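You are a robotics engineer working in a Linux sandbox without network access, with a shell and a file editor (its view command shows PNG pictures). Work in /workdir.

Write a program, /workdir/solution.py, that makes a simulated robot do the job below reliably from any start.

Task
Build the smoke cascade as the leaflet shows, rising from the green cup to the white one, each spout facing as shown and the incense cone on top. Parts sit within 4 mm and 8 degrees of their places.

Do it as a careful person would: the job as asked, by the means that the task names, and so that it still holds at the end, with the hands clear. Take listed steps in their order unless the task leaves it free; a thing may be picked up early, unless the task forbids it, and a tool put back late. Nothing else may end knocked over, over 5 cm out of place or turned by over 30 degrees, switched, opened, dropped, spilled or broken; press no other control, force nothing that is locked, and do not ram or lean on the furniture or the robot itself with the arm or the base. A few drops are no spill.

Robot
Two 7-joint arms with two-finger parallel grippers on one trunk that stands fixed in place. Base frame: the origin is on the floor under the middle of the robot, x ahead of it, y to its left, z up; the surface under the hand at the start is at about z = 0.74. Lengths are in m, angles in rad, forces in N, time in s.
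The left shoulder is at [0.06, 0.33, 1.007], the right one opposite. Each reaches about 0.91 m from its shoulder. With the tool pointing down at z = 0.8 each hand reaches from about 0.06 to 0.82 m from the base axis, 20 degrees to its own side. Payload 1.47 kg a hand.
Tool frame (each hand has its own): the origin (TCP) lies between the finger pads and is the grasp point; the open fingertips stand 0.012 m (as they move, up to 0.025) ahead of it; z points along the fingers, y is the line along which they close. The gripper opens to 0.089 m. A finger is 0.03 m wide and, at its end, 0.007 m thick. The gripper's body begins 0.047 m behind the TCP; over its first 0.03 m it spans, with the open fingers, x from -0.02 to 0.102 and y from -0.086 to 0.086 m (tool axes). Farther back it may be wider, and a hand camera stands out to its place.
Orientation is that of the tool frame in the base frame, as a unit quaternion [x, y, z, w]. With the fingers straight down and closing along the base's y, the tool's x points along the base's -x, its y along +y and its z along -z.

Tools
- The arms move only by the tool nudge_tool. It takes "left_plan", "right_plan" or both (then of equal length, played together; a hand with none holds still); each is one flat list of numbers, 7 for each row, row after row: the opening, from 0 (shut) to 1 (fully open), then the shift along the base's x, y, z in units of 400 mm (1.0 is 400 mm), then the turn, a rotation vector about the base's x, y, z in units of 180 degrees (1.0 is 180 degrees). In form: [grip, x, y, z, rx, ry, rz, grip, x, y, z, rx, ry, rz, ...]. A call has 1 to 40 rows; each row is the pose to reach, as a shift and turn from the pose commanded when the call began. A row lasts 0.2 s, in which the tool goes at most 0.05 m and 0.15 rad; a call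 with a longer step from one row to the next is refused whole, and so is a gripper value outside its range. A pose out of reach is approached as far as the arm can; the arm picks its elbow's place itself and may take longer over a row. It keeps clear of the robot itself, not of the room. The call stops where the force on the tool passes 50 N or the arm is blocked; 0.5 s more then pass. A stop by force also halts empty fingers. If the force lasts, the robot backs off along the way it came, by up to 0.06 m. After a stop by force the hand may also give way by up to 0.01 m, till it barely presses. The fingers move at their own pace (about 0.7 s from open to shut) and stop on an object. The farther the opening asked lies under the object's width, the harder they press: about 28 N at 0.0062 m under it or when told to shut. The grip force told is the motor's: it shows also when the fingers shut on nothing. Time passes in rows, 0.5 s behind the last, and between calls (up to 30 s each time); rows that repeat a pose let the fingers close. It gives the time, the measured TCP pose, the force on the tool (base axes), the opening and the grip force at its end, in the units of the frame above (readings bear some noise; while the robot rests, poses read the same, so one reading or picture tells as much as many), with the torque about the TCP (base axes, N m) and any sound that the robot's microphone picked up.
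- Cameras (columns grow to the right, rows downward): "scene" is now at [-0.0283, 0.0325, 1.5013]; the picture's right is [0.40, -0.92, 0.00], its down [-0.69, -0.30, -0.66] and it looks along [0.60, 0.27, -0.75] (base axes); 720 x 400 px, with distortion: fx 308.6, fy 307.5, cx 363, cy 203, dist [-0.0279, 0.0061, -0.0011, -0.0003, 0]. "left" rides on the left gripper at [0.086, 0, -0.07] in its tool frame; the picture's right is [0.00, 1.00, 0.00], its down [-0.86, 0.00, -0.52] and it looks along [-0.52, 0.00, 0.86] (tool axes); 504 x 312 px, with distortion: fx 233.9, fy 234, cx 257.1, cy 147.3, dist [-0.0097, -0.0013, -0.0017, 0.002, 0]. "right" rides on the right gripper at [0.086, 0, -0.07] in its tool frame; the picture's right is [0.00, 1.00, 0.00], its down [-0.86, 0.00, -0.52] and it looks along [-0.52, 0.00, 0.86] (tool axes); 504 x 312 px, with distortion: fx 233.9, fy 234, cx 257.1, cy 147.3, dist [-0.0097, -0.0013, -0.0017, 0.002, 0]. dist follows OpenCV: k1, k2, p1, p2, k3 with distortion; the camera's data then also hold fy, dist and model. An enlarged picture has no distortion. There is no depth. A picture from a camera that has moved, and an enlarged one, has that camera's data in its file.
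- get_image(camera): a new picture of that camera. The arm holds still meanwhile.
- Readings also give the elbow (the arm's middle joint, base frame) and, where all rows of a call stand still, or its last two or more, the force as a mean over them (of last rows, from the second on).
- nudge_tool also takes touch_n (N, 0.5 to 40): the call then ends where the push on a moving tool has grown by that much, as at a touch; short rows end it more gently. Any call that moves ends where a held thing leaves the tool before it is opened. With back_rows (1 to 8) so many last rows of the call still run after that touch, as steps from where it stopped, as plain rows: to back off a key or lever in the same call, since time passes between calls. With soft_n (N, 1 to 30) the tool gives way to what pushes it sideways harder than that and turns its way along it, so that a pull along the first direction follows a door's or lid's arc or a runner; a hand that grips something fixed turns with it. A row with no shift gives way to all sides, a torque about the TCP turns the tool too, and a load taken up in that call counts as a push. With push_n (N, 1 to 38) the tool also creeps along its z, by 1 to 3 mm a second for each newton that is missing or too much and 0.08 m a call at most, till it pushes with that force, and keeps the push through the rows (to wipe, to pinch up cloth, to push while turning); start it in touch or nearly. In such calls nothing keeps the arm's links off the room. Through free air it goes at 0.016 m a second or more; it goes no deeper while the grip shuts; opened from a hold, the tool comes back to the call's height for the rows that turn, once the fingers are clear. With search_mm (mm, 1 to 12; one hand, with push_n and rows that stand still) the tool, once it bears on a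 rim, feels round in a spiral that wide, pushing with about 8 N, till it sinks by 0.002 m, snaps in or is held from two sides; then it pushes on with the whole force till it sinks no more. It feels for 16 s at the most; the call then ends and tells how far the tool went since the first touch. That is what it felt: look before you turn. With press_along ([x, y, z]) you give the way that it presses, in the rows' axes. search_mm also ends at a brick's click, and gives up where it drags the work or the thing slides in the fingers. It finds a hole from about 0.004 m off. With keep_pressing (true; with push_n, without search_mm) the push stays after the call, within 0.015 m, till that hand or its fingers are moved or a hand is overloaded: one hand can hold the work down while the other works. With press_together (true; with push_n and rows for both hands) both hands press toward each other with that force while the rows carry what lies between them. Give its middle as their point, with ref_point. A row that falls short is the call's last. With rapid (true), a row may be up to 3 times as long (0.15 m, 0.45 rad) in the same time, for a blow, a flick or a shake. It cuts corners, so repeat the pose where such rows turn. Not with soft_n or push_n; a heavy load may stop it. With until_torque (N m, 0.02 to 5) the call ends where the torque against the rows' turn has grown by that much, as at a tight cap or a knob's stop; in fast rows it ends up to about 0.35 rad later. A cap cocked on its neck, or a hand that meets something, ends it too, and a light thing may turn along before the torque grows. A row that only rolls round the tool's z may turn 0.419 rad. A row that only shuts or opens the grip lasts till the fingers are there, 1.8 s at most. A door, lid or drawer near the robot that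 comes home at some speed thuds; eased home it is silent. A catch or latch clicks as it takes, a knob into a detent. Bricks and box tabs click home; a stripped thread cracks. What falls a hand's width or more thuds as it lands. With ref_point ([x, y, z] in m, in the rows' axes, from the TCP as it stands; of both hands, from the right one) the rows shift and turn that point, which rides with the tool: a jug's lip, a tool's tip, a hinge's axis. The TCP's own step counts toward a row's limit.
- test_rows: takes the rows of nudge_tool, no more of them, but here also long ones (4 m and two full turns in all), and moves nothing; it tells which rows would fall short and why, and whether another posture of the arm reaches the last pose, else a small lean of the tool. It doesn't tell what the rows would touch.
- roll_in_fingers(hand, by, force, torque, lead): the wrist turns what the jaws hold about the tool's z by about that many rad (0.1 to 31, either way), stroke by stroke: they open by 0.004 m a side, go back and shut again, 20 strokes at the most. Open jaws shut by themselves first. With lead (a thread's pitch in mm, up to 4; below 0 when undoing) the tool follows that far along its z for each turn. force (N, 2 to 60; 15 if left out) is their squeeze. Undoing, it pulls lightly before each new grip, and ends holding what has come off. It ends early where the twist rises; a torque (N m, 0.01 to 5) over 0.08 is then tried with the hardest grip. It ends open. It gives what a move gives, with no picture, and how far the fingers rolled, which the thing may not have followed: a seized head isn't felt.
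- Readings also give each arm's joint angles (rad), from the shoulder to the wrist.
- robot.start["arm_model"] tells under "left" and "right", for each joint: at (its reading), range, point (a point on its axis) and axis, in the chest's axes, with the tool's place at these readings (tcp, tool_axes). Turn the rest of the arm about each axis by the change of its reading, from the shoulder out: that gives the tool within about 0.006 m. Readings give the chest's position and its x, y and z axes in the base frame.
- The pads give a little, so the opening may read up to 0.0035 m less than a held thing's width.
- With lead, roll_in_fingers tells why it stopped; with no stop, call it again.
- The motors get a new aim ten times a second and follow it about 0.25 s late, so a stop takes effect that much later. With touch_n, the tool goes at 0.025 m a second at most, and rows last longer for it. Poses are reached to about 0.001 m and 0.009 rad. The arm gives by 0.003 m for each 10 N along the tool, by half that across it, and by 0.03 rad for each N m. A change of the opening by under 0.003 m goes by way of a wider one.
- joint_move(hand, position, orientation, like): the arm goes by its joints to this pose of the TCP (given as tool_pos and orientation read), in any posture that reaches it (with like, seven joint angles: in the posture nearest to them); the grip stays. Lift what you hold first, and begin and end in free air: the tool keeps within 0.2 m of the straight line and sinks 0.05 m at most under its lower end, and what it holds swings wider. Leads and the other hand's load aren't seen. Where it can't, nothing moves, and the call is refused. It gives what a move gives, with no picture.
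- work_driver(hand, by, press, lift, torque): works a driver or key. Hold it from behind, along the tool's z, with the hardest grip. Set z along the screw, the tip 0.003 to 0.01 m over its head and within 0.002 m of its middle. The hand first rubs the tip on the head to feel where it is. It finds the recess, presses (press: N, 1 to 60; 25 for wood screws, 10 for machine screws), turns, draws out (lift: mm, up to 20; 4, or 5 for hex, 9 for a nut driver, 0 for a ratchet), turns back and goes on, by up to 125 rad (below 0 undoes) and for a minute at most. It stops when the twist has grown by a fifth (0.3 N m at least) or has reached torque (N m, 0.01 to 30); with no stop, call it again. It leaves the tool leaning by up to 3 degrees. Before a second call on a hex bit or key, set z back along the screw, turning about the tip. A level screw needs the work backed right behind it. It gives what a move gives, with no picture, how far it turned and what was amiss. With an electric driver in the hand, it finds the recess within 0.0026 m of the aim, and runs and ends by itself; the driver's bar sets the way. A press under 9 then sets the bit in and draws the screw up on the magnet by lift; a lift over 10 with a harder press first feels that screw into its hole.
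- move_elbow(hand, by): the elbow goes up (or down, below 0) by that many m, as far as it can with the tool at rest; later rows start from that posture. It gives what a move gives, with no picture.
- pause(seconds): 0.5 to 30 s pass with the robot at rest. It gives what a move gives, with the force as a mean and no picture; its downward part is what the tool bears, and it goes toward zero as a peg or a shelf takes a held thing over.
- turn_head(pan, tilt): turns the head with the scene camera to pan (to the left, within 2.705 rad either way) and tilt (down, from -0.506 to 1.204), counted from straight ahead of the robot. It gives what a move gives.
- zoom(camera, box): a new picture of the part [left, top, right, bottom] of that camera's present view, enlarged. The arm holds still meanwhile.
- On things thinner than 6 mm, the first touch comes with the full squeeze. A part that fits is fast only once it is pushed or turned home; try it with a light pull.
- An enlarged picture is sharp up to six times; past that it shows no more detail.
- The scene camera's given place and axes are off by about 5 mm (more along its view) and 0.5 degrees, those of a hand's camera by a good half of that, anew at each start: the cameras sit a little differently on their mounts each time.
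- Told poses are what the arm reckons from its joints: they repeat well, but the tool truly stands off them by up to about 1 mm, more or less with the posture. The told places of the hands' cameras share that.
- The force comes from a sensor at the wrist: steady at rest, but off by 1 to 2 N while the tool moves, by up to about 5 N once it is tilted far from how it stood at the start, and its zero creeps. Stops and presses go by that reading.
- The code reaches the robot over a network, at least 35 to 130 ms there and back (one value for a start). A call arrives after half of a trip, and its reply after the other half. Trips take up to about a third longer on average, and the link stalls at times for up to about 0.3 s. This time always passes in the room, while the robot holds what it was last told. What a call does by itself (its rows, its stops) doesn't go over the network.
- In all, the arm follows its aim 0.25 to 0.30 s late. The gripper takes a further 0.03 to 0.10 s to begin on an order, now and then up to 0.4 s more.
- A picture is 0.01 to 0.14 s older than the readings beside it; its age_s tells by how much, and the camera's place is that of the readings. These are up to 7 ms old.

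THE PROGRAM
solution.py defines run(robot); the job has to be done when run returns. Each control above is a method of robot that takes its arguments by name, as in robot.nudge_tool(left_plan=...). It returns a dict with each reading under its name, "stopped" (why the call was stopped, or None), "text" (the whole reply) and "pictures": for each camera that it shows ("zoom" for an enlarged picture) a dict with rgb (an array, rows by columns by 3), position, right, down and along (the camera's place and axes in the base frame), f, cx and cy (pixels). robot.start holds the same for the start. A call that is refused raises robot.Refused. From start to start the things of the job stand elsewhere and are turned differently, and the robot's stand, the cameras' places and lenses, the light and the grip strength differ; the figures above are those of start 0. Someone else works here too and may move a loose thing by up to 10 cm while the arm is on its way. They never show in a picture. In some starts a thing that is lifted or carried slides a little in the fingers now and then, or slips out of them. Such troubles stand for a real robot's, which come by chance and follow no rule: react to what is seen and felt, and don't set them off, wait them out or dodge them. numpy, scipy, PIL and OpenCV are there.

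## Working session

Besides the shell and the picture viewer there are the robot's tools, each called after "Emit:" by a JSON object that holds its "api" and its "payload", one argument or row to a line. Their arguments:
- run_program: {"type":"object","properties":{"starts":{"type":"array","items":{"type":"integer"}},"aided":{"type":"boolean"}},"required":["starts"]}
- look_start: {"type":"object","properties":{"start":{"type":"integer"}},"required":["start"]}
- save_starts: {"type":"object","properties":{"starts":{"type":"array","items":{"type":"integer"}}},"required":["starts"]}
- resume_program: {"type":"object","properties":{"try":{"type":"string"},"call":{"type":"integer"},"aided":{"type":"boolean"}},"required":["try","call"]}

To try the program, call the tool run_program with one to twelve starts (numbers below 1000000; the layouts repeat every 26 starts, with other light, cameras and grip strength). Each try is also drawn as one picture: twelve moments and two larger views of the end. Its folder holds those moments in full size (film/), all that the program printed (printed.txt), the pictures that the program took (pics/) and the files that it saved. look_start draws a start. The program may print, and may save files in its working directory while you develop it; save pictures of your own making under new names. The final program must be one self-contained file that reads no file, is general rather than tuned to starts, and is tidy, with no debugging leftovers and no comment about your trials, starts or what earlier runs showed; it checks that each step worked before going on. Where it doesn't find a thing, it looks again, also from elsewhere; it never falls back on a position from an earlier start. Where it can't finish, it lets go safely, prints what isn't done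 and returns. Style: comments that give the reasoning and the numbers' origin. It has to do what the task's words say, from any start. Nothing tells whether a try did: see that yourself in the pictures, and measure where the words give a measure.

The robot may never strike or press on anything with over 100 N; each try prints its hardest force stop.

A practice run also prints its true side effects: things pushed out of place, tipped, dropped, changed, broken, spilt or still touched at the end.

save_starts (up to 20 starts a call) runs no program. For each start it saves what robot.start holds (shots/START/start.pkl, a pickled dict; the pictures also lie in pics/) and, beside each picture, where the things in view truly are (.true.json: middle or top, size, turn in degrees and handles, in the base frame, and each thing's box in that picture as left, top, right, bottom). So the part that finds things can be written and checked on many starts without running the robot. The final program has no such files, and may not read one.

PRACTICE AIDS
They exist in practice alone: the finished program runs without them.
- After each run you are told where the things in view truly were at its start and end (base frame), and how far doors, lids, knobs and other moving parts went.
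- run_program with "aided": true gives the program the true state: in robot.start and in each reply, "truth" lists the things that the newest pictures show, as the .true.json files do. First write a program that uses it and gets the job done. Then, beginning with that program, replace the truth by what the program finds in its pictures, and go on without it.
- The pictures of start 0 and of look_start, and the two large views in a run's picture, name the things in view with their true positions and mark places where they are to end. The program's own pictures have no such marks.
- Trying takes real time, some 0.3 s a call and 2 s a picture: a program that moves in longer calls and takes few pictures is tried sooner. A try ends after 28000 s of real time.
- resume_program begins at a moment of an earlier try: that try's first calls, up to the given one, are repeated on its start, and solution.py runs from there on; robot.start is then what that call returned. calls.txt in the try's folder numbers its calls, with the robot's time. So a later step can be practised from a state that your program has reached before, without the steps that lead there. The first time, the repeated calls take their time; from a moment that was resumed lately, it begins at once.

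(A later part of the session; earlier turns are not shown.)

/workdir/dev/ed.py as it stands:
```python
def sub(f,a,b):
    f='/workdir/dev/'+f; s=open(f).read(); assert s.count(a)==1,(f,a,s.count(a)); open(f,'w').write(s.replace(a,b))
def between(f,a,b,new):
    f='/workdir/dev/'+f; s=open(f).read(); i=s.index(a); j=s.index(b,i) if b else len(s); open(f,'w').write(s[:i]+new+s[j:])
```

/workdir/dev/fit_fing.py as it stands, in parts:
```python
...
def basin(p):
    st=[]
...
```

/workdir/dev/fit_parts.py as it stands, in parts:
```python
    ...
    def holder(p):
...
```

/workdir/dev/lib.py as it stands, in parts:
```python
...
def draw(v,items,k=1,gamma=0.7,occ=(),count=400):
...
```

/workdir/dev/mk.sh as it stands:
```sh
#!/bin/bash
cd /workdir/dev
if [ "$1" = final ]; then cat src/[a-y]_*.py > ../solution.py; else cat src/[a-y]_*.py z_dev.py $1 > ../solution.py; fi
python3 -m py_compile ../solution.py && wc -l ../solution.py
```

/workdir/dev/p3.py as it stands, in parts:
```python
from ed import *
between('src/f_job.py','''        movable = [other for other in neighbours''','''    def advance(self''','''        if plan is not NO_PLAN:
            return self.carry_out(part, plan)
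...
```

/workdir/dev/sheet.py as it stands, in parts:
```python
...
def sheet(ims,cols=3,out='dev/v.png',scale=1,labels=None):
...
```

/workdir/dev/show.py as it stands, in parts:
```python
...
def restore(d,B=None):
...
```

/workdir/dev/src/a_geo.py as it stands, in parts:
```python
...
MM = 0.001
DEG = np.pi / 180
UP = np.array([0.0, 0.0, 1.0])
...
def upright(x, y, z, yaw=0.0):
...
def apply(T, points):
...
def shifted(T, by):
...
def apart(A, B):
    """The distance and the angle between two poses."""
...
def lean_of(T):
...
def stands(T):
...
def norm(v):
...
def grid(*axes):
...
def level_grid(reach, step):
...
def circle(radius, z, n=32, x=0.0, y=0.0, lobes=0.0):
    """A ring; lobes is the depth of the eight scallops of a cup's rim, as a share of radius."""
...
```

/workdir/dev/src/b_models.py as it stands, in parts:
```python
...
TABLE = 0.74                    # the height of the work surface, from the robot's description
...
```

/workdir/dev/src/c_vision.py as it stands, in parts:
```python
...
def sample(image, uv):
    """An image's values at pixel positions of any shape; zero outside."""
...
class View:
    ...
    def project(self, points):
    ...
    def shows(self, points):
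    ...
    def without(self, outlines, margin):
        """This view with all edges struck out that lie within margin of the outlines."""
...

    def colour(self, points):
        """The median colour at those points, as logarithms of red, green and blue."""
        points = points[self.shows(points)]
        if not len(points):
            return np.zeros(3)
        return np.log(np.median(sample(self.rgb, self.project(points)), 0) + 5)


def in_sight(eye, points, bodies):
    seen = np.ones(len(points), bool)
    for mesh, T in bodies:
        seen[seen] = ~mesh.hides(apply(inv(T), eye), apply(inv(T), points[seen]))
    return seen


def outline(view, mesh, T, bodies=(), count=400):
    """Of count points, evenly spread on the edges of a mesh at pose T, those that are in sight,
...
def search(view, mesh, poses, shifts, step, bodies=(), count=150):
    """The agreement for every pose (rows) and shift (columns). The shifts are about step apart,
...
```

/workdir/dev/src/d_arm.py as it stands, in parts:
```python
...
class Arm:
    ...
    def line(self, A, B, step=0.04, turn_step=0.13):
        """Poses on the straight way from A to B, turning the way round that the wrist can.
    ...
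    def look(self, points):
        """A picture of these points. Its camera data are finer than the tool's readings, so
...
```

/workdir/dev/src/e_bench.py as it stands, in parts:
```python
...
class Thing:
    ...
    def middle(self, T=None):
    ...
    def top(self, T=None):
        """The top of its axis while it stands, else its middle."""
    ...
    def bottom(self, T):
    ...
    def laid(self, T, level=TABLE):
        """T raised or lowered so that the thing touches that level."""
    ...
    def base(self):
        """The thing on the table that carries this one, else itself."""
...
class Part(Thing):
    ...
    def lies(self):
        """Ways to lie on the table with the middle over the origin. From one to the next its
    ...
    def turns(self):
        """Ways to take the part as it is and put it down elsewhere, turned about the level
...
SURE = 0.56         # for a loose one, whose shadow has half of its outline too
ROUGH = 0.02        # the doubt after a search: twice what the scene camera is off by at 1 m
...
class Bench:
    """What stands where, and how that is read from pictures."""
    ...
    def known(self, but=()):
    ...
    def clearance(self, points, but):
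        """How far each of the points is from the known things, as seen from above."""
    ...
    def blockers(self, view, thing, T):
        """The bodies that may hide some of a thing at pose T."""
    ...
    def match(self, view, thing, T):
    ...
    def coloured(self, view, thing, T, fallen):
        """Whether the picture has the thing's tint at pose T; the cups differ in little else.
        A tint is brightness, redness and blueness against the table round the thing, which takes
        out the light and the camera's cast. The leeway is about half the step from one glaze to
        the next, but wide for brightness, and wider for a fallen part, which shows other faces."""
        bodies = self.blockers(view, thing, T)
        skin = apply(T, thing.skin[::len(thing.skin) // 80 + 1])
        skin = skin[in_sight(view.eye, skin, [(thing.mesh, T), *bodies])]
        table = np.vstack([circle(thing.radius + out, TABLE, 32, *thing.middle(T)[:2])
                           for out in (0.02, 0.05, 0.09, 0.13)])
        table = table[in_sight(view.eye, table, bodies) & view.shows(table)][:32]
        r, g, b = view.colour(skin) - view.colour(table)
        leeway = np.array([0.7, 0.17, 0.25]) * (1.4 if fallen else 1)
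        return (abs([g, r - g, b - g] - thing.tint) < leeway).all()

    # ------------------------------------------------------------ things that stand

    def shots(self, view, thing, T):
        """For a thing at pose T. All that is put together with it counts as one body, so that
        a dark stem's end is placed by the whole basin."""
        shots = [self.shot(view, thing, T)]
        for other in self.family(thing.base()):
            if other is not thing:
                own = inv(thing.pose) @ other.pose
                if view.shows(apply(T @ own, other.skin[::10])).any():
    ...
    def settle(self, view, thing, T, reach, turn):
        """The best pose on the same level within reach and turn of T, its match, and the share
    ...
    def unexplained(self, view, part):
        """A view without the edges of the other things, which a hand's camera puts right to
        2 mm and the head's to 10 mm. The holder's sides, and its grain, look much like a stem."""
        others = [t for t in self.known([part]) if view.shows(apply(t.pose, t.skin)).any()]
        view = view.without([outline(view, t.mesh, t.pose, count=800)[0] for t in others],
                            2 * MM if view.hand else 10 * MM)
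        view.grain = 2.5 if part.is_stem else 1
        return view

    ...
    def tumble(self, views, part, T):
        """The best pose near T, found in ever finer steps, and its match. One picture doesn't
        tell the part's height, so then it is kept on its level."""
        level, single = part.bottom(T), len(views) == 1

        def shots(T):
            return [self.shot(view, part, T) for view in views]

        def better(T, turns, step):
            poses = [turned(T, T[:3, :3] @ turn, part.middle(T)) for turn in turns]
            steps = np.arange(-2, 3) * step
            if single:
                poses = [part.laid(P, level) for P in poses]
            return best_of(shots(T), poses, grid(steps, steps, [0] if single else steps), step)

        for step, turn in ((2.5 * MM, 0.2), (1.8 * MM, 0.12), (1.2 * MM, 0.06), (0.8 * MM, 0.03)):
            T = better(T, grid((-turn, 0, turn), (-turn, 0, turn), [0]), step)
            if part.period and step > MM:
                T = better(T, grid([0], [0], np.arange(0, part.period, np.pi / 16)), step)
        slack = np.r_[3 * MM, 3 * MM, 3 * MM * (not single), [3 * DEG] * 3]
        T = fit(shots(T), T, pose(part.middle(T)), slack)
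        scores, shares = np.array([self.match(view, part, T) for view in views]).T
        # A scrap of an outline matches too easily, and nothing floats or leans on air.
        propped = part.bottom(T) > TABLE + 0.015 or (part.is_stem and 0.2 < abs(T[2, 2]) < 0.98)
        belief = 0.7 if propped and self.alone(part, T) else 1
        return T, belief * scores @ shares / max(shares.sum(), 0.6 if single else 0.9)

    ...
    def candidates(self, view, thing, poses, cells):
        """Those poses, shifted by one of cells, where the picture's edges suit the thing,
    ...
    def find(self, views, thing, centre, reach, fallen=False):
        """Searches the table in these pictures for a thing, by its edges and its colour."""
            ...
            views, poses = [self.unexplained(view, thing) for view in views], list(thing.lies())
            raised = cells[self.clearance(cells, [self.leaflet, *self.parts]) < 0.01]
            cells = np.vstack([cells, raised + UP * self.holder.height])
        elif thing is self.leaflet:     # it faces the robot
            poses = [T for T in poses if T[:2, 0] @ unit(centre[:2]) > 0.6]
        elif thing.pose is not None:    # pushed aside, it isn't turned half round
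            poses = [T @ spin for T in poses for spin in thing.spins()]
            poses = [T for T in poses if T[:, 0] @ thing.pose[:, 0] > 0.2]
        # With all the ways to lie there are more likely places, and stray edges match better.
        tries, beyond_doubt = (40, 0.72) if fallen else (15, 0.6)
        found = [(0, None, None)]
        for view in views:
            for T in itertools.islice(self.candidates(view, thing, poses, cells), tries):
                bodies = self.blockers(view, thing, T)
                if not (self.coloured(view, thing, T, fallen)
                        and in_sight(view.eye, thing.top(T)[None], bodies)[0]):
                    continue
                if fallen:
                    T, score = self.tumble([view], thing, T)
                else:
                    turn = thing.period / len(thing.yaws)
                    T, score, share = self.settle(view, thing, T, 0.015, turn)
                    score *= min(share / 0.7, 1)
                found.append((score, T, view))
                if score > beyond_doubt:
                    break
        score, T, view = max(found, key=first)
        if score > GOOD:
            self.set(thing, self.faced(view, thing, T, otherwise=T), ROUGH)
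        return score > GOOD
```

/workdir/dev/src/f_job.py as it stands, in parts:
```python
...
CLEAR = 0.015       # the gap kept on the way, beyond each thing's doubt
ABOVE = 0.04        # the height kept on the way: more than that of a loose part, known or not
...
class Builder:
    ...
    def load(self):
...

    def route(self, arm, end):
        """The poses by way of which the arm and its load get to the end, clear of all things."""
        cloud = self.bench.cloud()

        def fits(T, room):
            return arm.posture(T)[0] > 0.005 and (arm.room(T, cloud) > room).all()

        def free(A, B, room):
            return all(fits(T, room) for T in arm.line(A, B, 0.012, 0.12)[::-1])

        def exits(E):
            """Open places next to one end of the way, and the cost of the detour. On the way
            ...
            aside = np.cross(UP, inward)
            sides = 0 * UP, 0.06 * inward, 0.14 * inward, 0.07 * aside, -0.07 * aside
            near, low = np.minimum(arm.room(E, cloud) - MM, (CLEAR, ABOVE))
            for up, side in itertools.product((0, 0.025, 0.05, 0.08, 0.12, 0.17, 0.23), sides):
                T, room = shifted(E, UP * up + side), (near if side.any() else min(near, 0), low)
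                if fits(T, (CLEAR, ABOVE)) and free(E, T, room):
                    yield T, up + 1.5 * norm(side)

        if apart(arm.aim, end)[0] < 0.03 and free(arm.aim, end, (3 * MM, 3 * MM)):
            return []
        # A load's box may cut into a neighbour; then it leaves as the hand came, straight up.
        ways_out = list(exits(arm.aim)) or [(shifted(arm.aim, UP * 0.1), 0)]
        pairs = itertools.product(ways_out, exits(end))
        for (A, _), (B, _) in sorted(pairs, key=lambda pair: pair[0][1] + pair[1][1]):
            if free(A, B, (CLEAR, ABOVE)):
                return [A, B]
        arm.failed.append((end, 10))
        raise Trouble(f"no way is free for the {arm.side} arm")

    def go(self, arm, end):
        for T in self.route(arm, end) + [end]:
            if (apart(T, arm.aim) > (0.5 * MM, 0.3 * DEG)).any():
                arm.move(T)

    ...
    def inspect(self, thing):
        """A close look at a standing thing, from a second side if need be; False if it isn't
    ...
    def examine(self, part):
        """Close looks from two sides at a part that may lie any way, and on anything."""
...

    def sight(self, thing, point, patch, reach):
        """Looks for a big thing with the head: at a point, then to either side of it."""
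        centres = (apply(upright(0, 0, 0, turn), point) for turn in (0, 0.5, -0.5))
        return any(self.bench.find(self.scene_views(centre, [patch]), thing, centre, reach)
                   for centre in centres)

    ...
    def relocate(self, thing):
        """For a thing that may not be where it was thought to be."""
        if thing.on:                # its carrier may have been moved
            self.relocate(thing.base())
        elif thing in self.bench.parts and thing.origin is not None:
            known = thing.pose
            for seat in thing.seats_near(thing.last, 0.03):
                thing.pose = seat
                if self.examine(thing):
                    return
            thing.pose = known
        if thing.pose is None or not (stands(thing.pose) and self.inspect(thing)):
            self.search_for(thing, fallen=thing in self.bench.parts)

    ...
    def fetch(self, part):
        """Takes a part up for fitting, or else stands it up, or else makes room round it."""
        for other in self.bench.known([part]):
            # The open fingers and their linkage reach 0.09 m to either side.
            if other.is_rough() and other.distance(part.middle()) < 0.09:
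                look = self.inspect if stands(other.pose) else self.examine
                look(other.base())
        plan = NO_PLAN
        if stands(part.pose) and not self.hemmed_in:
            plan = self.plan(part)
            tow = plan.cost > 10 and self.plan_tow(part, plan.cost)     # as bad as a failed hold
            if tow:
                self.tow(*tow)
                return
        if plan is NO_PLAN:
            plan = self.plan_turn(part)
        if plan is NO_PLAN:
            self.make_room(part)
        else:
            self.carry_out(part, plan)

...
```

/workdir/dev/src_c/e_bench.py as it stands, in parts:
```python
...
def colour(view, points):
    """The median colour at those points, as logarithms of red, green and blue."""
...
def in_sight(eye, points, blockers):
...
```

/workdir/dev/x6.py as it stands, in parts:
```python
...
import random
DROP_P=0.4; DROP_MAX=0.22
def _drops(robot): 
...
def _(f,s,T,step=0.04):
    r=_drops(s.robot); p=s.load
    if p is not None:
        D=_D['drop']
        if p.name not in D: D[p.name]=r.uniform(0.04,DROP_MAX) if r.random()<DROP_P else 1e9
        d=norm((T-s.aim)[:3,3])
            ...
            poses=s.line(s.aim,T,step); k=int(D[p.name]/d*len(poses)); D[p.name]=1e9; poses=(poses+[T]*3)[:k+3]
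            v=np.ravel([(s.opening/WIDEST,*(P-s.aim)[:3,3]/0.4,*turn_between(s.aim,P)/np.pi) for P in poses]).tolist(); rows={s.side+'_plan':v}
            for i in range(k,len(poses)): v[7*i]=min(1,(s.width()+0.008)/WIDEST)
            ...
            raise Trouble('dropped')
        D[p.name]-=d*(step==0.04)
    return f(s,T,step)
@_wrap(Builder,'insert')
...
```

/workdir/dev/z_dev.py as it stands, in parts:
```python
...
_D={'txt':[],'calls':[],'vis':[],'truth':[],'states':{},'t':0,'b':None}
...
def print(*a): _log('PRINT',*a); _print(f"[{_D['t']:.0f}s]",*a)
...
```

```bash
cd /workdir/dev; export OMP_NUM_THREADS=1 OPENBLAS_NUM_THREADS=1; cat > q24.py <<'E'
from reg import *
R=pickle.load(open('fallen.pkl','rb')); O=dict(pickle.load(open('cands.pkl','rb'))); B=Bench()
def local(u,p,T,spins,n):
    step=3.5*MM; level=p.bottom(T)
    poses=[p.laid(shifted(P@upright(0,0,0,a),p.middle(T)*[1,1,0]),level) for P in p.lies() for a in spins]
    shifts=level_grid(6*step,step); sc=search(u,p.mesh,poses,shifts,step,B.blockers(u,p,T),100)
    starts=[shifted(poses[k],shifts[sc[k].argmax()]) for k in np.argsort(-sc.max(1))[:n]]
    return [B.tumble([u],p,P) for P in starts]
def one(k):
    run,i,d,c,tilt=R[k]; _,N,v=restore(d,B); p=N[d['name']]; p.on=None; u=B.unexplained(v,p)
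    o=next((o for o in O[k] if o['off']<0.026),None)
    if o is None: return f'{k} none'
    s=f"{k} {p.name} t{tilt} was {o['m']:.2f}"
    for spins in ([0],np.arange(3)*2*np.pi/3+0.1):
        t=time.time(); r=local(u,p,o['T'],spins,6); P=max(r,key=second)[0]
        s+=f" | {np.array([x[1] for x in r])} l{lean_of(P)/DEG:.0f} c{int(B.coloured(u,p,P,True))} {time.time()-t:.0f}s"
    return s
if __name__=='__main__':
    rk=[next((j for j,o in enumerate(out) if min(o['off'],o['off2'])<0.022),99) for k,out in O.items()]
    print(sorted(collections.Counter(rk).items()))
    for s in Pool(2).map(one,[4,50,58,66,67,68,86,112,131,133,230,232,233,234,237,238,264,302,313,314,315,316,317],1): print(s)
E
time python3 q24.py
```

```text
[(0, 186), (1, 11), (2, 6), (3, 1), (6, 2), (11, 1), (14, 1), (20, 1), (99, 6)]
4 yellow cup t54 was 0.53 | [0.53 0.44 0.67 0.53 0.46 0.5 ] l72 c1 1s | [0.79 0.49 0.56 0.53 0.5  0.49] l57 c1 1s
50 blue cup t20 was 0.37 | [0.44 0.34 0.3  0.42 0.41 0.37] l3 c1 3s | [0.51 0.5  0.5  0.44 0.54 0.53] l17 c1 3s
58 green cup t51 was 0.39 | [0.48 0.45 0.3  0.38 0.43 0.39] l17 c1 1s | [0.4  0.47 0.5  0.5  0.49 0.4 ] l22 c1 1s
66 white cup t72 was 0.45 | [0.45 0.51 0.33 0.46 0.31 0.48] l17 c1 1s | [0.45 0.45 0.49 0.46 0.47 0.32] l29 c1 2s
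67 white cup t72 was 0.44 | [0.32 0.32 0.47 0.33 0.41 0.35] l56 c1 1s | [0.38 0.69 0.34 0.39 0.45 0.19] l71 c1 1s
68 white cup t72 was 0.37 | [0.41 0.42 0.36 0.41 0.39 0.44] l21 c1 2s | [0.4  0.48 0.33 0.33 0.44 0.3 ] l58 c1 3s
86 white cup t40 was 0.43 | [0.43 0.39 0.31 0.49 0.48 0.32] l31 c1 2s | [0.5  0.45 0.41 0.45 0.56 0.54] l65 c1 2s
112 white cup t60 was 0.44 | [0.46 0.71 0.38 0.32 0.41 0.42] l63 c1 1s | [0.72 0.74 0.4  0.76 0.42 0.47] l61 c1 1s
131 yellow cup t140 was 0.22 | [0.24 0.32 0.45 0.27 0.28 0.28] l137 c1 2s | [0.55 0.38 0.42 0.31 0.49 0.28] l114 c1 2s
133 yellow cup t54 was 0.50 | [0.5  0.68 0.45 0.71 0.42 0.45] l55 c1 1s | [0.74 0.73 0.7  0.52 0.45 0.42] l55 c1 1s
230 white cup t180 was 0.57 | [0.57 0.57 0.57 0.56 0.58 0.49] l8 c1 1s | [0.44 0.6  0.44 0.55 0.5  0.47] l11 c1 1s
232 white cup t61 was 0.37 | [0.38 0.47 0.37 0.38 0.25 0.26] l13 c1 1s | [0.53 0.38 0.36 0.45 0.31 0.35] l58 c1 1s
233 white cup t61 was 0.38 | [0.32 0.4  0.37 0.38 0.39 0.38] l152 c1 1s | [0.39 0.34 0.4  0.46 0.63 0.37] l63 c1 2s
234 white cup t61 was 0.53 | [0.53 0.44 0.29 0.6  0.39 0.45] l65 c1 1s | [0.61 0.57 0.57 0.4  0.38 0.48] l66 c1 1s
237 yellow cup t54 was 0.35 | [0.35 0.52 0.48 0.32 0.28 0.26] l83 c1 2s | [0.65 0.77 0.77 0.43 0.66 0.47] l54 c1 2s
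238 yellow cup t54 was 0.37 | [0.51 0.51 0.49 0.38 0.55 0.33] l16 c1 2s | [0.48 0.44 0.58 0.4  0.49 0.35] l65 c1 2s
264 blue cup t57 was 0.40 | [0.4  0.4  0.4  0.35 0.35 0.42] l13 c0 1s | [0.38 0.41 0.38 0.42 0.69 0.36] l55 c1 1s
302 blue cup t57 was 0.28 | [0.66 0.66 0.28 0.36 0.33 0.34] l72 c1 3s | [0.74 0.71 0.46 0.37 0.25 0.38] l58 c1 3s
313 white cup t67 was 0.34 | [0.32 0.31 0.42 0.23 0.33 0.21] l88 c1 1s | [0.41 0.42 0.42 0.74 0.72 0.36] l67 c1 2s
314 white cup t60 was 0.33 | [0.32 0.38 0.33 0.36 0.53 0.39] l48 c1 1s | [0.46 0.27 0.53 0.48 0.47 0.36] l56 c1 1s
315 white cup t60 was 0.43 | [0.43 0.33 0.39 0.42 0.41 0.47] l13 c1 2s | [0.46 0.62 0.71 0.32 0.39 0.4 ] l61 c1 2s
316 white cup t60 was 0.28 | [0.45 0.28 0.47 0.29 0.6  0.35] l61 c1 1s | [0.64 0.4  0.57 0.43 0.32 0.39] l61 c1 1s
317 white cup t60 was 0.38 | [0.38 0.41 0.42 0.3  0.43 0.23] l20 c1 1s | [0.61 0.38 0.39 0.46 0.39 0.47] l63 c1 1s
real	0m39.312s
user	1m16.277s
sys	0m0.223s
```

```bash
cd /workdir/dev; export OMP_NUM_THREADS=1 OPENBLAS_NUM_THREADS=1; python3 - <<'E'
from ed import *
between('src/e_bench.py','    def pin_down(self, views, part):','        if score < SURE or not any(','''    def lying(self, views, part, near, level, rise):
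        """The best pose and match of a part that lies any way within ROUGH of pose near, and up
        to rise over a level. A cup's spout and scallops are tried at five turns."""
        step, spins = 3.5 * MM, 5 if part in self.cups else 1
        poses = [shifted(T @ upright(0, 0, 0, 2 * np.pi * k / spins), part.middle(near) * [1, 1, 0])
                 for T in part.lies() for k in range(spins)]
        poses, across = [part.laid(T, level) for T in poses], np.arange(-6, 7) * step
        shifts = grid(across, across, np.arange(0, rise + MM, step))
        scores = sum(search(view, part.mesh, poses, shifts, step,
                            self.blockers(view, part, near), 100) for view in views)
        starts = [shifted(poses[k], shifts[scores[k].argmax()]) for k in np.argsort(-scores.max(1))]
        return max((self.tumble(views, part, T) for T in [near] + starts[:8]), key=second)

    def pin_down(self, views, part):
        """Places a part from two close pictures. The one picture that it was found in may have
        had it too high or too low by as much as the holder or a socket is tall."""
        views = [self.unexplained(view, part) for view in views]
        level = max(part.bottom(part.pose) - self.holder.height, TABLE)
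        T, score = self.lying(views, part, part.pose, level, 0.035)
''')
between('src/e_bench.py','        if fallen:                      # it may also lie','        elif thing is self.leaflet:','''        if fallen:                      # it may also lie on the holder, across the basin, in a cup
            views, poses = [self.unexplained(view, thing) for view in views], list(thing.lies())
            raised = cells[self.clearance(cells, [self.leaflet, *self.parts]) < 0.01]
            bowls = [cup.middle() - UP * TABLE for cup in self.known([thing]) if cup in self.cups]
            cells = np.vstack([cells, raised + UP * self.holder.height] + [
                cells[norm((cells - bowl)[:, :2]) < ROUGH] + UP * bowl[2] for bowl in bowls])
''')
between('src/e_bench.py','        # With all the ways to lie there','        score, T, view = max(found','''        # Among all the ways to lie, stray edges find a better match. What stands is told by its
        # colour at once, but a fallen part's first pose is too rough for that.
        tries, beyond_doubt = (8, 0.72) if fallen else (15, 0.6)
        found = [(0, None, None)]

        def likely(view, T):
            return (self.coloured(view, thing, T, fallen)
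                    and in_sight(view.eye, thing.top(T)[None], self.blockers(view, thing, T))[0])

        for view in views:
            for T in itertools.islice(self.candidates(view, thing, poses, cells), tries):
                if fallen:
                    T, score = self.lying([view], thing, T, thing.bottom(T), 0)
                    score *= likely(view, T)
                elif likely(view, T):
                    turn = thing.period / len(thing.yaws)
                    T, score, share = self.settle(view, thing, T, 0.015, turn)
                    score *= min(share / 0.7, 1)
                else:
                    continue
                found.append((score, T, view))
                if score > beyond_doubt:
                    break
''')
E
awk 'length>100' src/*.py
cat > reg7.py <<'E'
from reg6 import *
def one(k):
    run,i,d,c,tilt=R[k]; _,N,v=restore(d,B); p=N[d['name']]; p.on=None; out=[]; t0=time.time()
    def lying(views,part,near,level,rise):
        P,m=Bench.lying(B,views,part,near,level,rise); u=views[0]; bodies=B.blockers(u,p,P)
        skin=apply(P,p.skin[::len(p.skin)//80+1]); skin=skin[in_sight(u.eye,skin,[(p.mesh,P),*bodies])]
        table=np.vstack([circle(p.radius+o,TABLE,32,*p.middle(P)[:2]) for o in (0.02,0.05,0.09,0.13)]); table=table[in_sight(u.eye,table,bodies)&u.shows(table)][:32]
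        r,g,b=u.colour(skin)-u.colour(table)
        out.append(dict(P=P,m=m,col=B.coloured(u,p,P,True),tint=np.array([g,r-g,b-g])-p.tint,vis=in_sight(u.eye,p.top(P)[None],bodies)[0],off2=norm((p.middle(P)-c)[:2]),off=norm((p.middle(near)-c)[:2]),share=B.match(u,p,P)[1])); return P,m
    B.lying=lying; ok=B.find([v],p,*d['extra'],True)
    return k,out,time.time()-t0
if __name__=='__main__':
    O=Pool(2).map(one,keep,1); pickle.dump([o[:2] for o in O],open('cands.pkl','wb')); print(np.mean([o[2] for o in O]))
E
cp cands.pkl cands_old.pkl; nohup python3 reg7.py > reg7.out 2>&1 &
cd /workdir/dev; for i in $(seq 56); do sleep 10; pgrep -f reg7.py >/dev/null || break; done; cat reg7.out
```

```text
(no output)
```

```bash
cd /workdir/dev; python3 - <<'E'
from ed import *
f='src/f_job.py'
sub(f,'''    def sight(self, thing, point, patch, reach):''','''    def look_closely(self, thing):
        return self.inspect(thing) if stands(thing.pose) else self.examine(thing)

    def sight(self, thing, point, patch, reach):''')
sub(f,'''        if thing.pose is None or not (stands(thing.pose) and self.inspect(thing)):''','''        if thing.pose is None or not self.look_closely(thing):''')
sub(f,'''                look = self.inspect if stands(other.pose) else self.examine
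                look(other.base())
''','''                self.look_closely(other.base())
''')
sub(f,'''    def route(self, arm, end):
        """The poses by way of which the arm and its load get to the end, clear of all things."""''','''    def route(self, arm, start, end):
        """The poses by way of which the arm and its load get to the end, clear of all things."""''')
sub(f,'''        if apart(arm.aim, end)[0] < 0.03 and free(arm.aim, end, (3 * MM, 3 * MM)):
            return []
        # A load's box may cut into a neighbour; then it leaves as the hand came, straight up.
        ways_out = list(exits(arm.aim)) or [(shifted(arm.aim, UP * 0.1), 0)]
''','''        if apart(start, end)[0] < 0.03 and free(start, end, (3 * MM, 3 * MM)):
            return []
        # A load's box may cut into a neighbour; then it leaves as the hand came, straight up.
        ways_out = list(exits(start)) or [(shifted(start, UP * 0.1), 0)]
''')
sub(f,'''                return [A, B]
        arm.failed''','''                return [A, B]
        out = min(ways_out, key=second)[0]
        if start is arm.aim and not fits(start, (CLEAR, ABOVE)):    # more ways lead on from there
            return [out] + self.route(arm, out, end)
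        arm.failed''')
sub(f,"for T in self.route(arm, end) + [end]:","for T in self.route(arm, arm.aim, end) + [end]:")
E
awk 'length>100' src/*.py; for i in $(seq 56); do pgrep -f reg7.py >/dev/null || break; sleep 10; done; cat reg7.out
```

```text
9.438414287567138
```

```bash
cd /workdir/dev; cat > q25.py <<'E'
import pickle,numpy as np,collections
np.set_printoptions(precision=2,suppress=True,linewidth=200)
R=pickle.load(open('fallen.pkl','rb')); O=pickle.load(open('cands.pkl','rb')); C=collections.Counter(); tints=collections.defaultdict(list)
for k,out in O:
    ok=[o for o in out if o['col'] and o['vis']]; name=R[k][2]['name']; hand=bool(R[k][2]['hand'])
    sel=None; best=0.4
    for o in ok:
        if o['m']>best: best,sel=o['m'],o
        if o['m']>0.72: break
    good=sel is not None and sel['off2']<0.022
    C[hand,bool(good)]+=1
    t=[o for o in out if o['off2']<0.01 and o['m']>0.5]
    if t: tints[name if 'stem' not in name else 'stem'].append(max(t,key=lambda o:o['m'])['tint'])
    if not good:
        tr=[f"r{j}{'' if o['col'] else '!col'+str(o['tint'])}{'' if o['vis'] else '!vis'}:{o['m']:.2f}/{o['off2']*1000:.0f}" for j,o in enumerate(out) if min(o['off'],o['off2'])<0.022][:2]
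        print(k,R[k][0][:3],R[k][0][-3:],name,'' if hand else 'HEAD',f't{R[k][4]} z{R[k][3][2]*1000:.0f}','true',tr,'| won',sel and f"r{[id(o) for o in out].index(id(sel))}:{sel['m']:.2f} sh{sel['share']:.1f}",len(out))
print(C)
for n,t in tints.items(): print(n,len(t),np.percentile(t,[0,10,50,90,100],axis=0).T.tolist().__repr__()[:0],*np.percentile(t,[0,10,50,90,100],axis=0).T)
E
python3 q25.py
```

```text
6 025 t27 long stem HEAD t90 z746 true [] | won None 8
15 025 t30 shortest stem HEAD t90 z770 true [] | won None 8
45 025 t45 blue cup HEAD t20 z765 true [] | won None 8
67 026 t53 white cup  t72 z763 true ['r0:0.54/11'] | won r2:0.80 sh0.7 3
127 027 t68 longest stem  t90 z746 true ['r0!col[ 0.32 -0.26  0.22]:0.74/1', 'r1!col[ 0.32 -0.26  0.22]:0.75/1'] | won r4:0.50 sh0.9 8
142 032 t10 incense cone  t90 z756 true [] | won None 8
166 032 t31 white cup  t40 z755 true ['r0:0.59/20'] | won r1:0.75 sh0.5 2
186 035 t33 incense cone HEAD t90 z756 true [] | won None 8
226 035 t38 longest stem  t76 z761 true ['r0:0.71/6'] | won r3:0.79 sh0.7 4
227 035 t38 longest stem  t76 z761 true ['r0:0.65/3', 'r1:0.43/8'] | won r4:0.71 sh0.7 8
230 035 t38 white cup  t180 z756 true ['r0:0.59/15', 'r2:0.59/15'] | won r6:0.62 sh0.7 8
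234 035 t38 white cup  t61 z757 true ['r0:0.58/22', 'r2:0.59/26'] | won r2:0.59 sh1.0 8
267 042 t52 incense cone  t62 z820 true [] | won None 8
268 042 t52 incense cone  t62 z820 true ['r5!col[ 0.08 -0.64  0.08]:0.59/21'] | won None 8
269 042 t52 incense cone  t62 z820 true [] | won None 8
270 042 t52 incense cone HEAD t62 z820 true [] | won None 8
294 042 t54 collar  t89 z759 true ['r0!col[-0.42 -0.18  0.36]:0.73/12', 'r1!col[-0.44 -0.16  0.53]:0.44/2'] | won None 8
316 052 131 white cup  t60 z757 true ['r0:0.50/3', 'r2:0.60/7'] | won r1:0.72 sh0.7 8
Counter({(True, True): 192, (True, False): 13, (False, False): 5, (False, True): 5})
stem 92  [-0.15 -0.03  0.19  0.39  0.52] [-0.26 -0.18 -0.09 -0.03  0.09] [-0.02  0.05  0.14  0.19  0.24]
green cup 20  [-0.43 -0.22 -0.11  0.04  0.3 ] [-0.05 -0.04 -0.01  0.07  0.1 ] [-0.11 -0.07 -0.02  0.05  0.08]
yellow cup 13  [-0.22 -0.12 -0.05  0.12  0.19] [-0.04 -0.04 -0.01  0.03  0.05] [-0.07 -0.07 -0.01  0.17  0.2 ]
blue cup 19  [-0.3  -0.22 -0.03  0.13  0.21] [-0.15 -0.03  0.06  0.15  0.17] [-0.2  -0.14 -0.06  0.04  0.09]
white cup 19  [-0.4  -0.2  -0.02  0.08  0.13] [-0.03 -0.02 -0.    0.01  0.03] [-0.06 -0.02 -0.    0.01  0.02]
incense cone 13  [-0.42 -0.36  0.09  0.11  0.13] [-0.07 -0.02  0.03  0.08  0.1 ] [-0.13 -0.04  0.01  0.03  0.05]
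collar 10  [-0.22 -0.09 -0.05  0.12  0.13] [-0.05 -0.02  0.03  0.05  0.05] [-0.14 -0.14 -0.02  0.24  0.27]
```

```bash
cd /workdir/dev; export OMP_NUM_THREADS=1 OPENBLAS_NUM_THREADS=1; cat > q26.py <<'E'
from show import *
R=pickle.load(open('fallen.pkl','rb')); O=dict(pickle.load(open('cands.pkl','rb'))); ims=[]
for k in map(int,sys.argv[1:]):
    run,i,d,c,tilt=R[k]; B,N,v=restore(d); p=N[d['name']]
    im=draw(v,[(p.mesh,o['P']) for o in O[k]],1,count=80); cv2.circle(im,tuple(int(x) for x in v.project(c)),22,(0,255,255),1); ims.append(cv2.resize(im,(504,312)))
sheet(ims,3,'v.png',labels=sys.argv[1:])
E
python3 q26.py 267 268 269 142 67 166 226 227 230
```

```text
(no output)
```

View /workdir/dev/v.png

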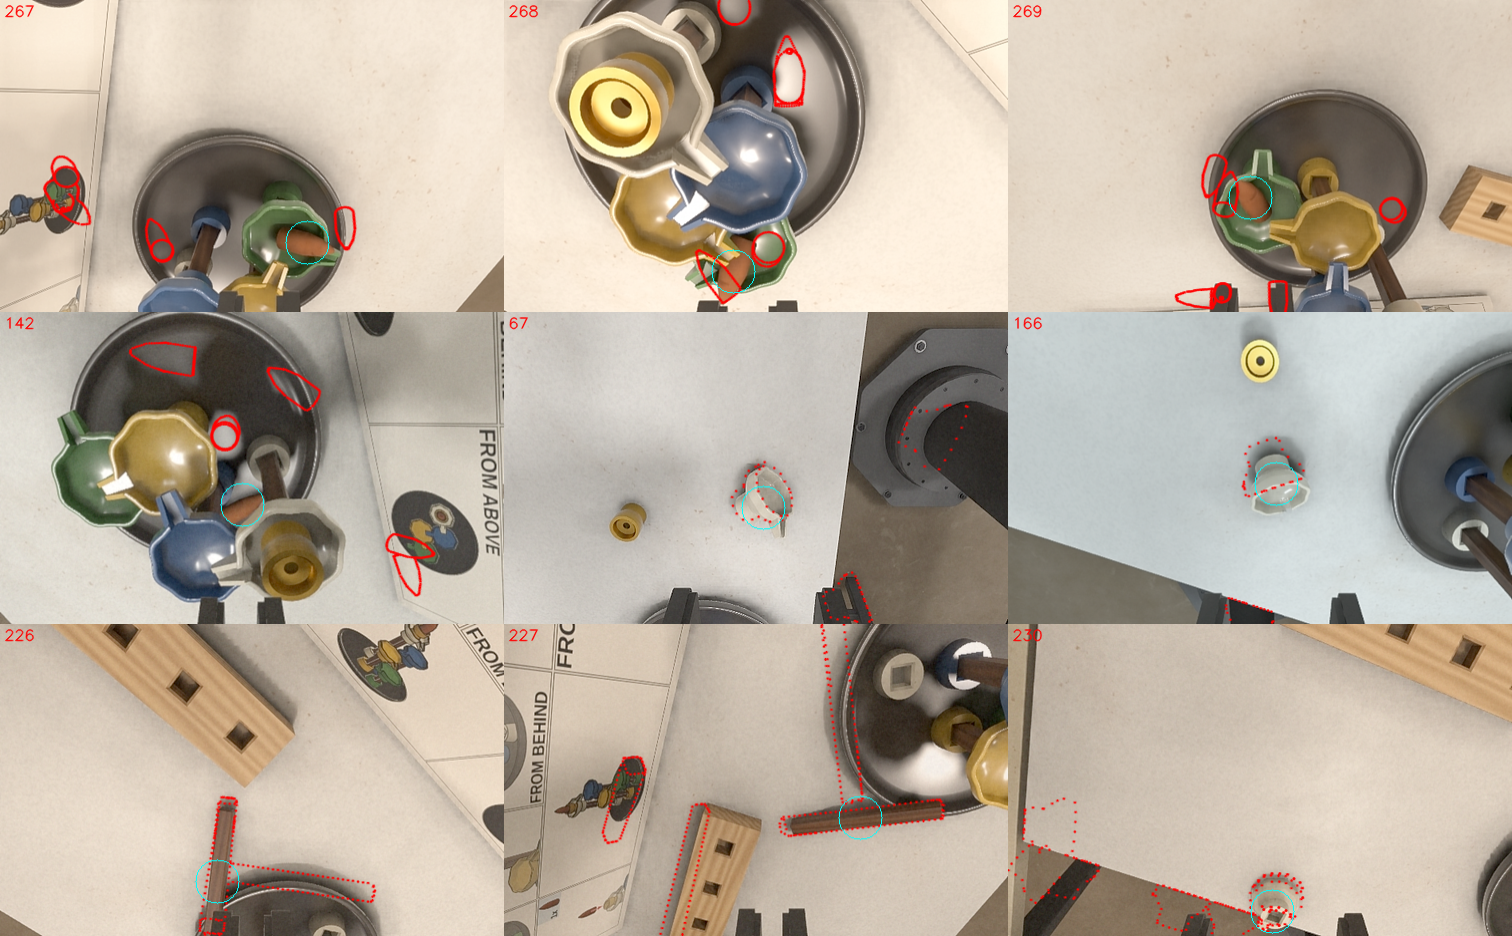

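```bash
cd /workdir/dev; export OMP_NUM_THREADS=1 OPENBLAS_NUM_THREADS=1; python3 - <<'E'
from ed import *
sub('src/e_bench.py','''        others = [t for t in self.known([part]) if view.shows(apply(t.pose, t.skin)).any()]
        view = view.without([outline(view, t.mesh, t.pose, count=800)[0] for t in others],
                            2 * MM if view.hand else 10 * MM)
''','''        others = [t for t in self.known([part]) if view.shows(apply(t.pose, t.skin)).any()]
        bodies = view.hand + [(t.mesh, t.pose) for t in others]
        view = view.without([outline(view, *body, count=800)[0] for body in bodies],
                            2 * MM if view.hand else 10 * MM)
''')
E
cat > reg8.py <<'E'
from reg6 import *
def shares(u,p,P):
    bodies=B.blockers(u,p,P)
    skin=apply(P,p.skin[::len(p.skin)//80+1]); own=skin[in_sight(u.eye,skin,[(p.mesh,P)])]; skin=own[in_sight(u.eye,own,bodies)&u.shows(own)]
    if not len(skin): return np.zeros(4)
    table=np.vstack([circle(p.radius+o,TABLE,32,*p.middle(P)[:2]) for o in (0.02,0.05,0.09,0.13)]); table=table[in_sight(u.eye,table,bodies)&u.shows(table)][:32]
    r,g,b=(np.log(sample(u.soft,u.project(skin))+5)-u.colour(table)).T
    off=(abs(np.c_[g,r-g,b-g]-p.tint)/[0.7,0.17,0.25]).max(1)
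    return np.r_[[(off<k).mean() for k in(1,1.4,1.7)],len(skin)/len(own)]
def one(k):
    run,i,d,c,tilt=R[k]; _,N,v=restore(d,B); p=N[d['name']]; p.on=None; out=[]; got=[]
    B.candidates=lambda *a:(got.append((a[0],list(itertools.islice(Bench.candidates(B,*a),150)))),[])[1]
    B.find([v],p,*d['extra'],True); u,C=got[0]
    return k,[(norm((p.middle(T)-c)[:2]),*shares(u,p,T)) for T in C],C
if __name__=='__main__':
    pickle.dump(Pool(2).map(one,keep,1),open('coarse.pkl','wb'))
E
time timeout 570 python3 reg8.py
cat > q27.py <<'E'
import pickle,numpy as np,collections
R=pickle.load(open('fallen.pkl','rb')); O=pickle.load(open('coarse.pkl','rb'))
for j,k in enumerate((1,1.4,1.7)):
  for least in (0,0.1,0.2,0.3):
    rk=[]; n=[]
    for i,a,_ in O:
        a=np.array(a).reshape(-1,5); a=a[(a[:,1+j]*a[:,4]>=least)&(a[:,4]>0.3)]; t=np.flatnonzero(a[:,0]<0.025); rk.append(t[0] if len(t) else 999); n.append(min(len(a),8))
    rk=np.array(rk); print(k,least,[(rk<m).sum() for m in(1,2,4,8,999)],'tries',np.mean(n).round(1),[O[i][0] for i in np.flatnonzero(rk>=8)][:16])
E
python3 q27.py
```

```text
1 0 [np.int64(189), np.int64(200), np.int64(205), np.int64(209), np.int64(211)] tries 7.9 [15, 45, 142, 186, 267, 270]
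1 0.1 [np.int64(205), np.int64(208), np.int64(209), np.int64(210), np.int64(210)] tries 5.9 [15, 45, 142, 186, 270]
1 0.2 [np.int64(206), np.int64(208), np.int64(209), np.int64(210), np.int64(210)] tries 4.9 [15, 45, 142, 186, 270]
1 0.3 [np.int64(202), np.int64(204), np.int64(205), np.int64(206), np.int64(206)] tries 4.0 [4, 15, 45, 79, 142, 186, 235, 270, 294]
1.4 0 [np.int64(189), np.int64(200), np.int64(205), np.int64(209), np.int64(211)] tries 7.9 [15, 45, 142, 186, 267, 270]
1.4 0.1 [np.int64(200), np.int64(208), np.int64(209), np.int64(210), np.int64(210)] tries 6.8 [15, 45, 142, 186, 270]
1.4 0.2 [np.int64(202), np.int64(208), np.int64(209), np.int64(210), np.int64(210)] tries 6.3 [15, 45, 142, 186, 270]
1.4 0.3 [np.int64(201), np.int64(207), np.int64(208), np.int64(209), np.int64(209)] tries 5.7 [15, 45, 142, 186, 235, 270]
1.7 0 [np.int64(189), np.int64(200), np.int64(205), np.int64(209), np.int64(211)] tries 7.9 [15, 45, 142, 186, 267, 270]
1.7 0.1 [np.int64(194), np.int64(203), np.int64(208), np.int64(211), np.int64(211)] tries 7.4 [15, 45, 186, 270]
1.7 0.2 [np.int64(194), np.int64(203), np.int64(208), np.int64(210), np.int64(210)] tries 7.2 [15, 45, 142, 186, 270]
1.7 0.3 [np.int64(195), np.int64(203), np.int64(209), np.int64(210), np.int64(210)] tries 7.0 [15, 45, 142, 186, 270]
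real	3m6.484s
user	6m4.976s
sys	0m2.227s
```

```bash
cd /workdir/dev; export OMP_NUM_THREADS=1 OPENBLAS_NUM_THREADS=1; python3 - <<'E'
from ed import *
between('src/c_vision.py','    def colour(self, points):','def in_sight','''    def colours(self, points):
        """The colours at those points, as logarithms of red, green and blue."""
        points = points[self.shows(points)]
        if not len(points):
            return np.zeros((1, 3))
        return np.log(sample(self.rgb, self.project(points)) + 5)

    def colour(self, points):
        return np.median(self.colours(points), 0)


''')
f='src/e_bench.py'
sub(f,'''        the next, but wide for brightness, and wider for a fallen part, which shows other faces."""''',
'''        the next, but wide for brightness. A fallen part shows other faces, and glare, and its
        first pose is rough, so a seventh of it will do."""''')
between(f,'        r, g, b = view.colour(skin)','\n    # ------------------------------------------------------------ things that stand','''        r, g, b = ((view.colours(skin) if fallen else view.colour(skin)) - view.colour(table)).T
        right = abs(np.c_[g, r - g, b - g] - thing.tint) < (0.7, 0.17, 0.25)
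        return right.all(1).mean() > 1 / 7
''')
between(f,'        # Among all the ways to lie, stray','        score, T, view = max(found','''        # With all the ways to lie there are more likely places, and stray edges match better.
        places, tries, beyond_doubt = (100, 4, 0.72) if fallen else (15, 15, 0.6)
        found = [(0, None, None)]
        for view in views:
            likely = (T for T in itertools.islice(self.candidates(view, thing, poses, cells), places)
                      if self.coloured(view, thing, T, fallen)
                      and in_sight(view.eye, thing.top(T)[None], self.blockers(view, thing, T))[0])
            for T in itertools.islice(likely, tries):
                if fallen:
                    T, score = self.lying([view], thing, T, thing.bottom(T), 0)
                else:
                    turn = thing.period / len(thing.yaws)
                    T, score, share = self.settle(view, thing, T, 0.015, turn)
                    score *= min(share / 0.7, 1)
                found.append((score, T, view))
                if score > beyond_doubt:
                    break
''')
E
awk 'length>100' src/*.py
cat > reg7.py <<'E'
from reg6 import *
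def one(k):
    run,i,d,c,tilt=R[k]; _,N,v=restore(d,B); p=N[d['name']]; p.on=None; out=[]; t0=time.time()
    def lying(views,part,near,level,rise):
        P,m=Bench.lying(B,views,part,near,level,rise); u=views[0]
        out.append(dict(P=P,m=m,col=B.coloured(u,p,P,True),off2=norm((p.middle(P)-c)[:2]),off=norm((p.middle(near)-c)[:2]),share=B.match(u,p,P)[1])); return P,m
    B.lying=lying; ok=B.find([v],p,*d['extra'],True)
    return k,out,time.time()-t0
if __name__=='__main__':
    O=Pool(2).map(one,keep,1); pickle.dump([o[:2] for o in O],open('cands.pkl','wb')); print(np.mean([o[2] for o in O]))
E
nohup python3 reg7.py > reg7.out 2>&1 &
cd /workdir/dev; for i in $(seq 57); do sleep 10; pgrep -f reg7.py >/dev/null || break; done; cat reg7.out
```

```text
            likely = (T for T in itertools.islice(self.candidates(view, thing, poses, cells), places)
```

```bash
cd /workdir/dev; for i in $(seq 50); do pgrep -f reg7.py >/dev/null || break; sleep 5; done; cat reg7.out; cat > q25.py <<'E'
import pickle,numpy as np,collections
R=pickle.load(open('fallen.pkl','rb')); O=pickle.load(open('cands.pkl','rb'))
for least,pen in ((0.6,0),(0.9,0),(0.6,0.03),(0.9,0.03),(0.9,0.06)):
    bad=[]
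    for k,out in O:
        sc=[o['m']*max(o['share'],0.6)/max(o['share'],least)-pen*j for j,o in enumerate(out)]
        sel=out[int(np.argmax(sc))] if sc and max(sc)>0.4 else None
        if not(sel is not None and sel['off2']<0.022): bad.append(k)
    print(least,pen,bad)
for k,out in O:
    if k in bad or k in(267,268,269,294,142): print(k,R[k][2]['name'],'' if R[k][2]['hand'] else 'HEAD',[f"{o['m']:.2f}/sh{o['share']:.1f}/{o['off2']*1000:.0f}{'' if o['col'] else '!'}" for o in out])
E
python3 q25.py
```

```text
5.466496434322623
0.6 0 [12, 15, 45, 67, 88, 112, 142, 166, 186, 226, 234, 270, 309, 313, 316]
0.9 0 [15, 45, 50, 112, 142, 186, 226, 234, 270, 313]
0.6 0.03 [15, 45, 112, 142, 166, 186, 226, 270, 309, 313, 316]
0.9 0.03 [15, 45, 50, 76, 112, 142, 186, 226, 270, 313, 316]
0.9 0.06 [15, 45, 50, 76, 112, 142, 186, 226, 270, 313, 316]
15 shortest stem HEAD []
45 blue cup HEAD ['0.46/sh1.0/396!']
50 blue cup  ['0.53/sh0.4/4', '0.53/sh0.4/2', '0.36/sh0.8/19', '0.45/sh0.5/3']
76 short stem  ['0.58/sh0.6/11', '0.61/sh0.6/15', '0.61/sh0.6/14', '0.29/sh0.9/193!']
112 white cup  ['0.80/sh0.7/104']
142 incense cone  []
186 incense cone HEAD []
226 longest stem  ['0.80/sh0.7/49']
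267 incense cone  ['0.73/sh0.5/1']
268 incense cone  ['0.59/sh0.6/21!', '0.58/sh0.7/20!', '0.58/sh0.7/18', '0.59/sh0.8/18']
269 incense cone  ['0.64/sh0.4/0', '0.56/sh0.5/1', '0.65/sh0.4/0']
270 incense cone HEAD []
294 collar  ['0.73/sh0.8/12']
313 white cup  ['0.48/sh0.9/159', '0.35/sh0.8/144', '0.41/sh0.9/144', '0.54/sh0.6/175']
316 white cup  ['0.50/sh1.0/3', '0.72/sh0.7/173', '0.60/sh1.0/7', '0.60/sh1.0/4']
```

```bash
cd /workdir/dev; export OMP_NUM_THREADS=1 OPENBLAS_NUM_THREADS=1; python3 q26.py 112 313 316 88 309 12
```

```text
(no output)
```

View /workdir/dev/v.png

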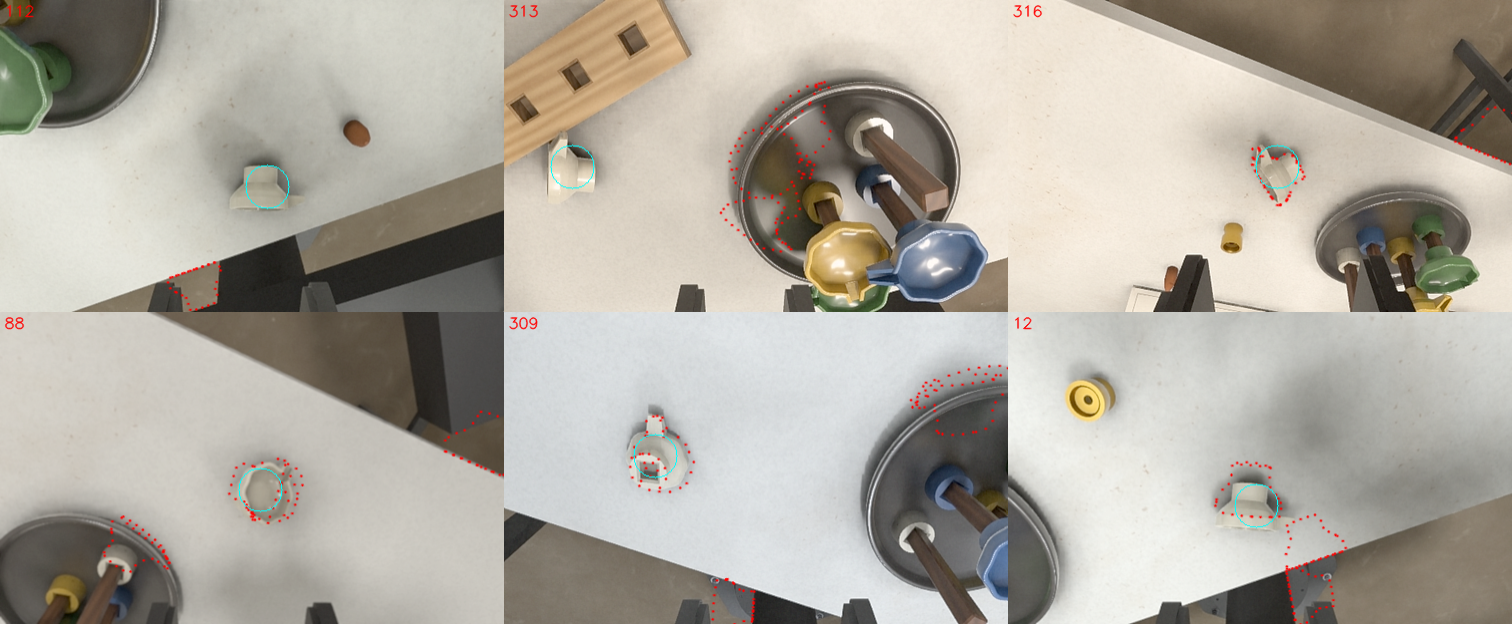

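```bash
cd /workdir/dev; python3 - <<'E'
from ed import *
f='src/e_bench.py'
sub(f,"max(shares.sum(), 0.6 if single else 0.9)","max(shares.sum(), 0.85)")
sub(f,'''            likely = (T for T in itertools.islice(self.candidates(view, thing, poses, cells), places)
                      if self.coloured(view, thing, T, fallen)
''','''            places = itertools.islice(self.candidates(view, thing, poses, cells), most)
            likely = (T for T in places if self.coloured(view, thing, T, fallen)
''')
sub(f,"places, tries, beyond_doubt =","most, tries, beyond_doubt =")
s=open('x6.py').read()
i=s.index("        if p.name not in D"); j=s.index("            v=np.ravel")
s=s[:i]+'''        if p.name not in D: D[p.name]=r.uniform(0.04,0.11) if r.random()<DROP_P else -1
        poses=s.line(s.aim,T,step); c=_D['b'].bench.basin.middle()
        ks=[k for k,P in enumerate(poses) if norm((p.middle(P@s.grip)-c)[:2])<D[p.name]]
        if ks and step==0.04:
            k=max(ks[0]-1,0); D[p.name]=-1; poses=(poses+[T]*3)[:k+3]
'''+s[j:]
s=s.replace("        D[p.name]-=d*(step==0.04)\n","").replace("=1e9","=-1").replace("DROP_P=0.4","DROP_P=0.3").replace("SEED=11","SEED=21")
open('x11.py','w').write(s)
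E
awk 'length>100' src/*.py; ./mk.sh x11.py
```

```text
2357 ../solution.py
```

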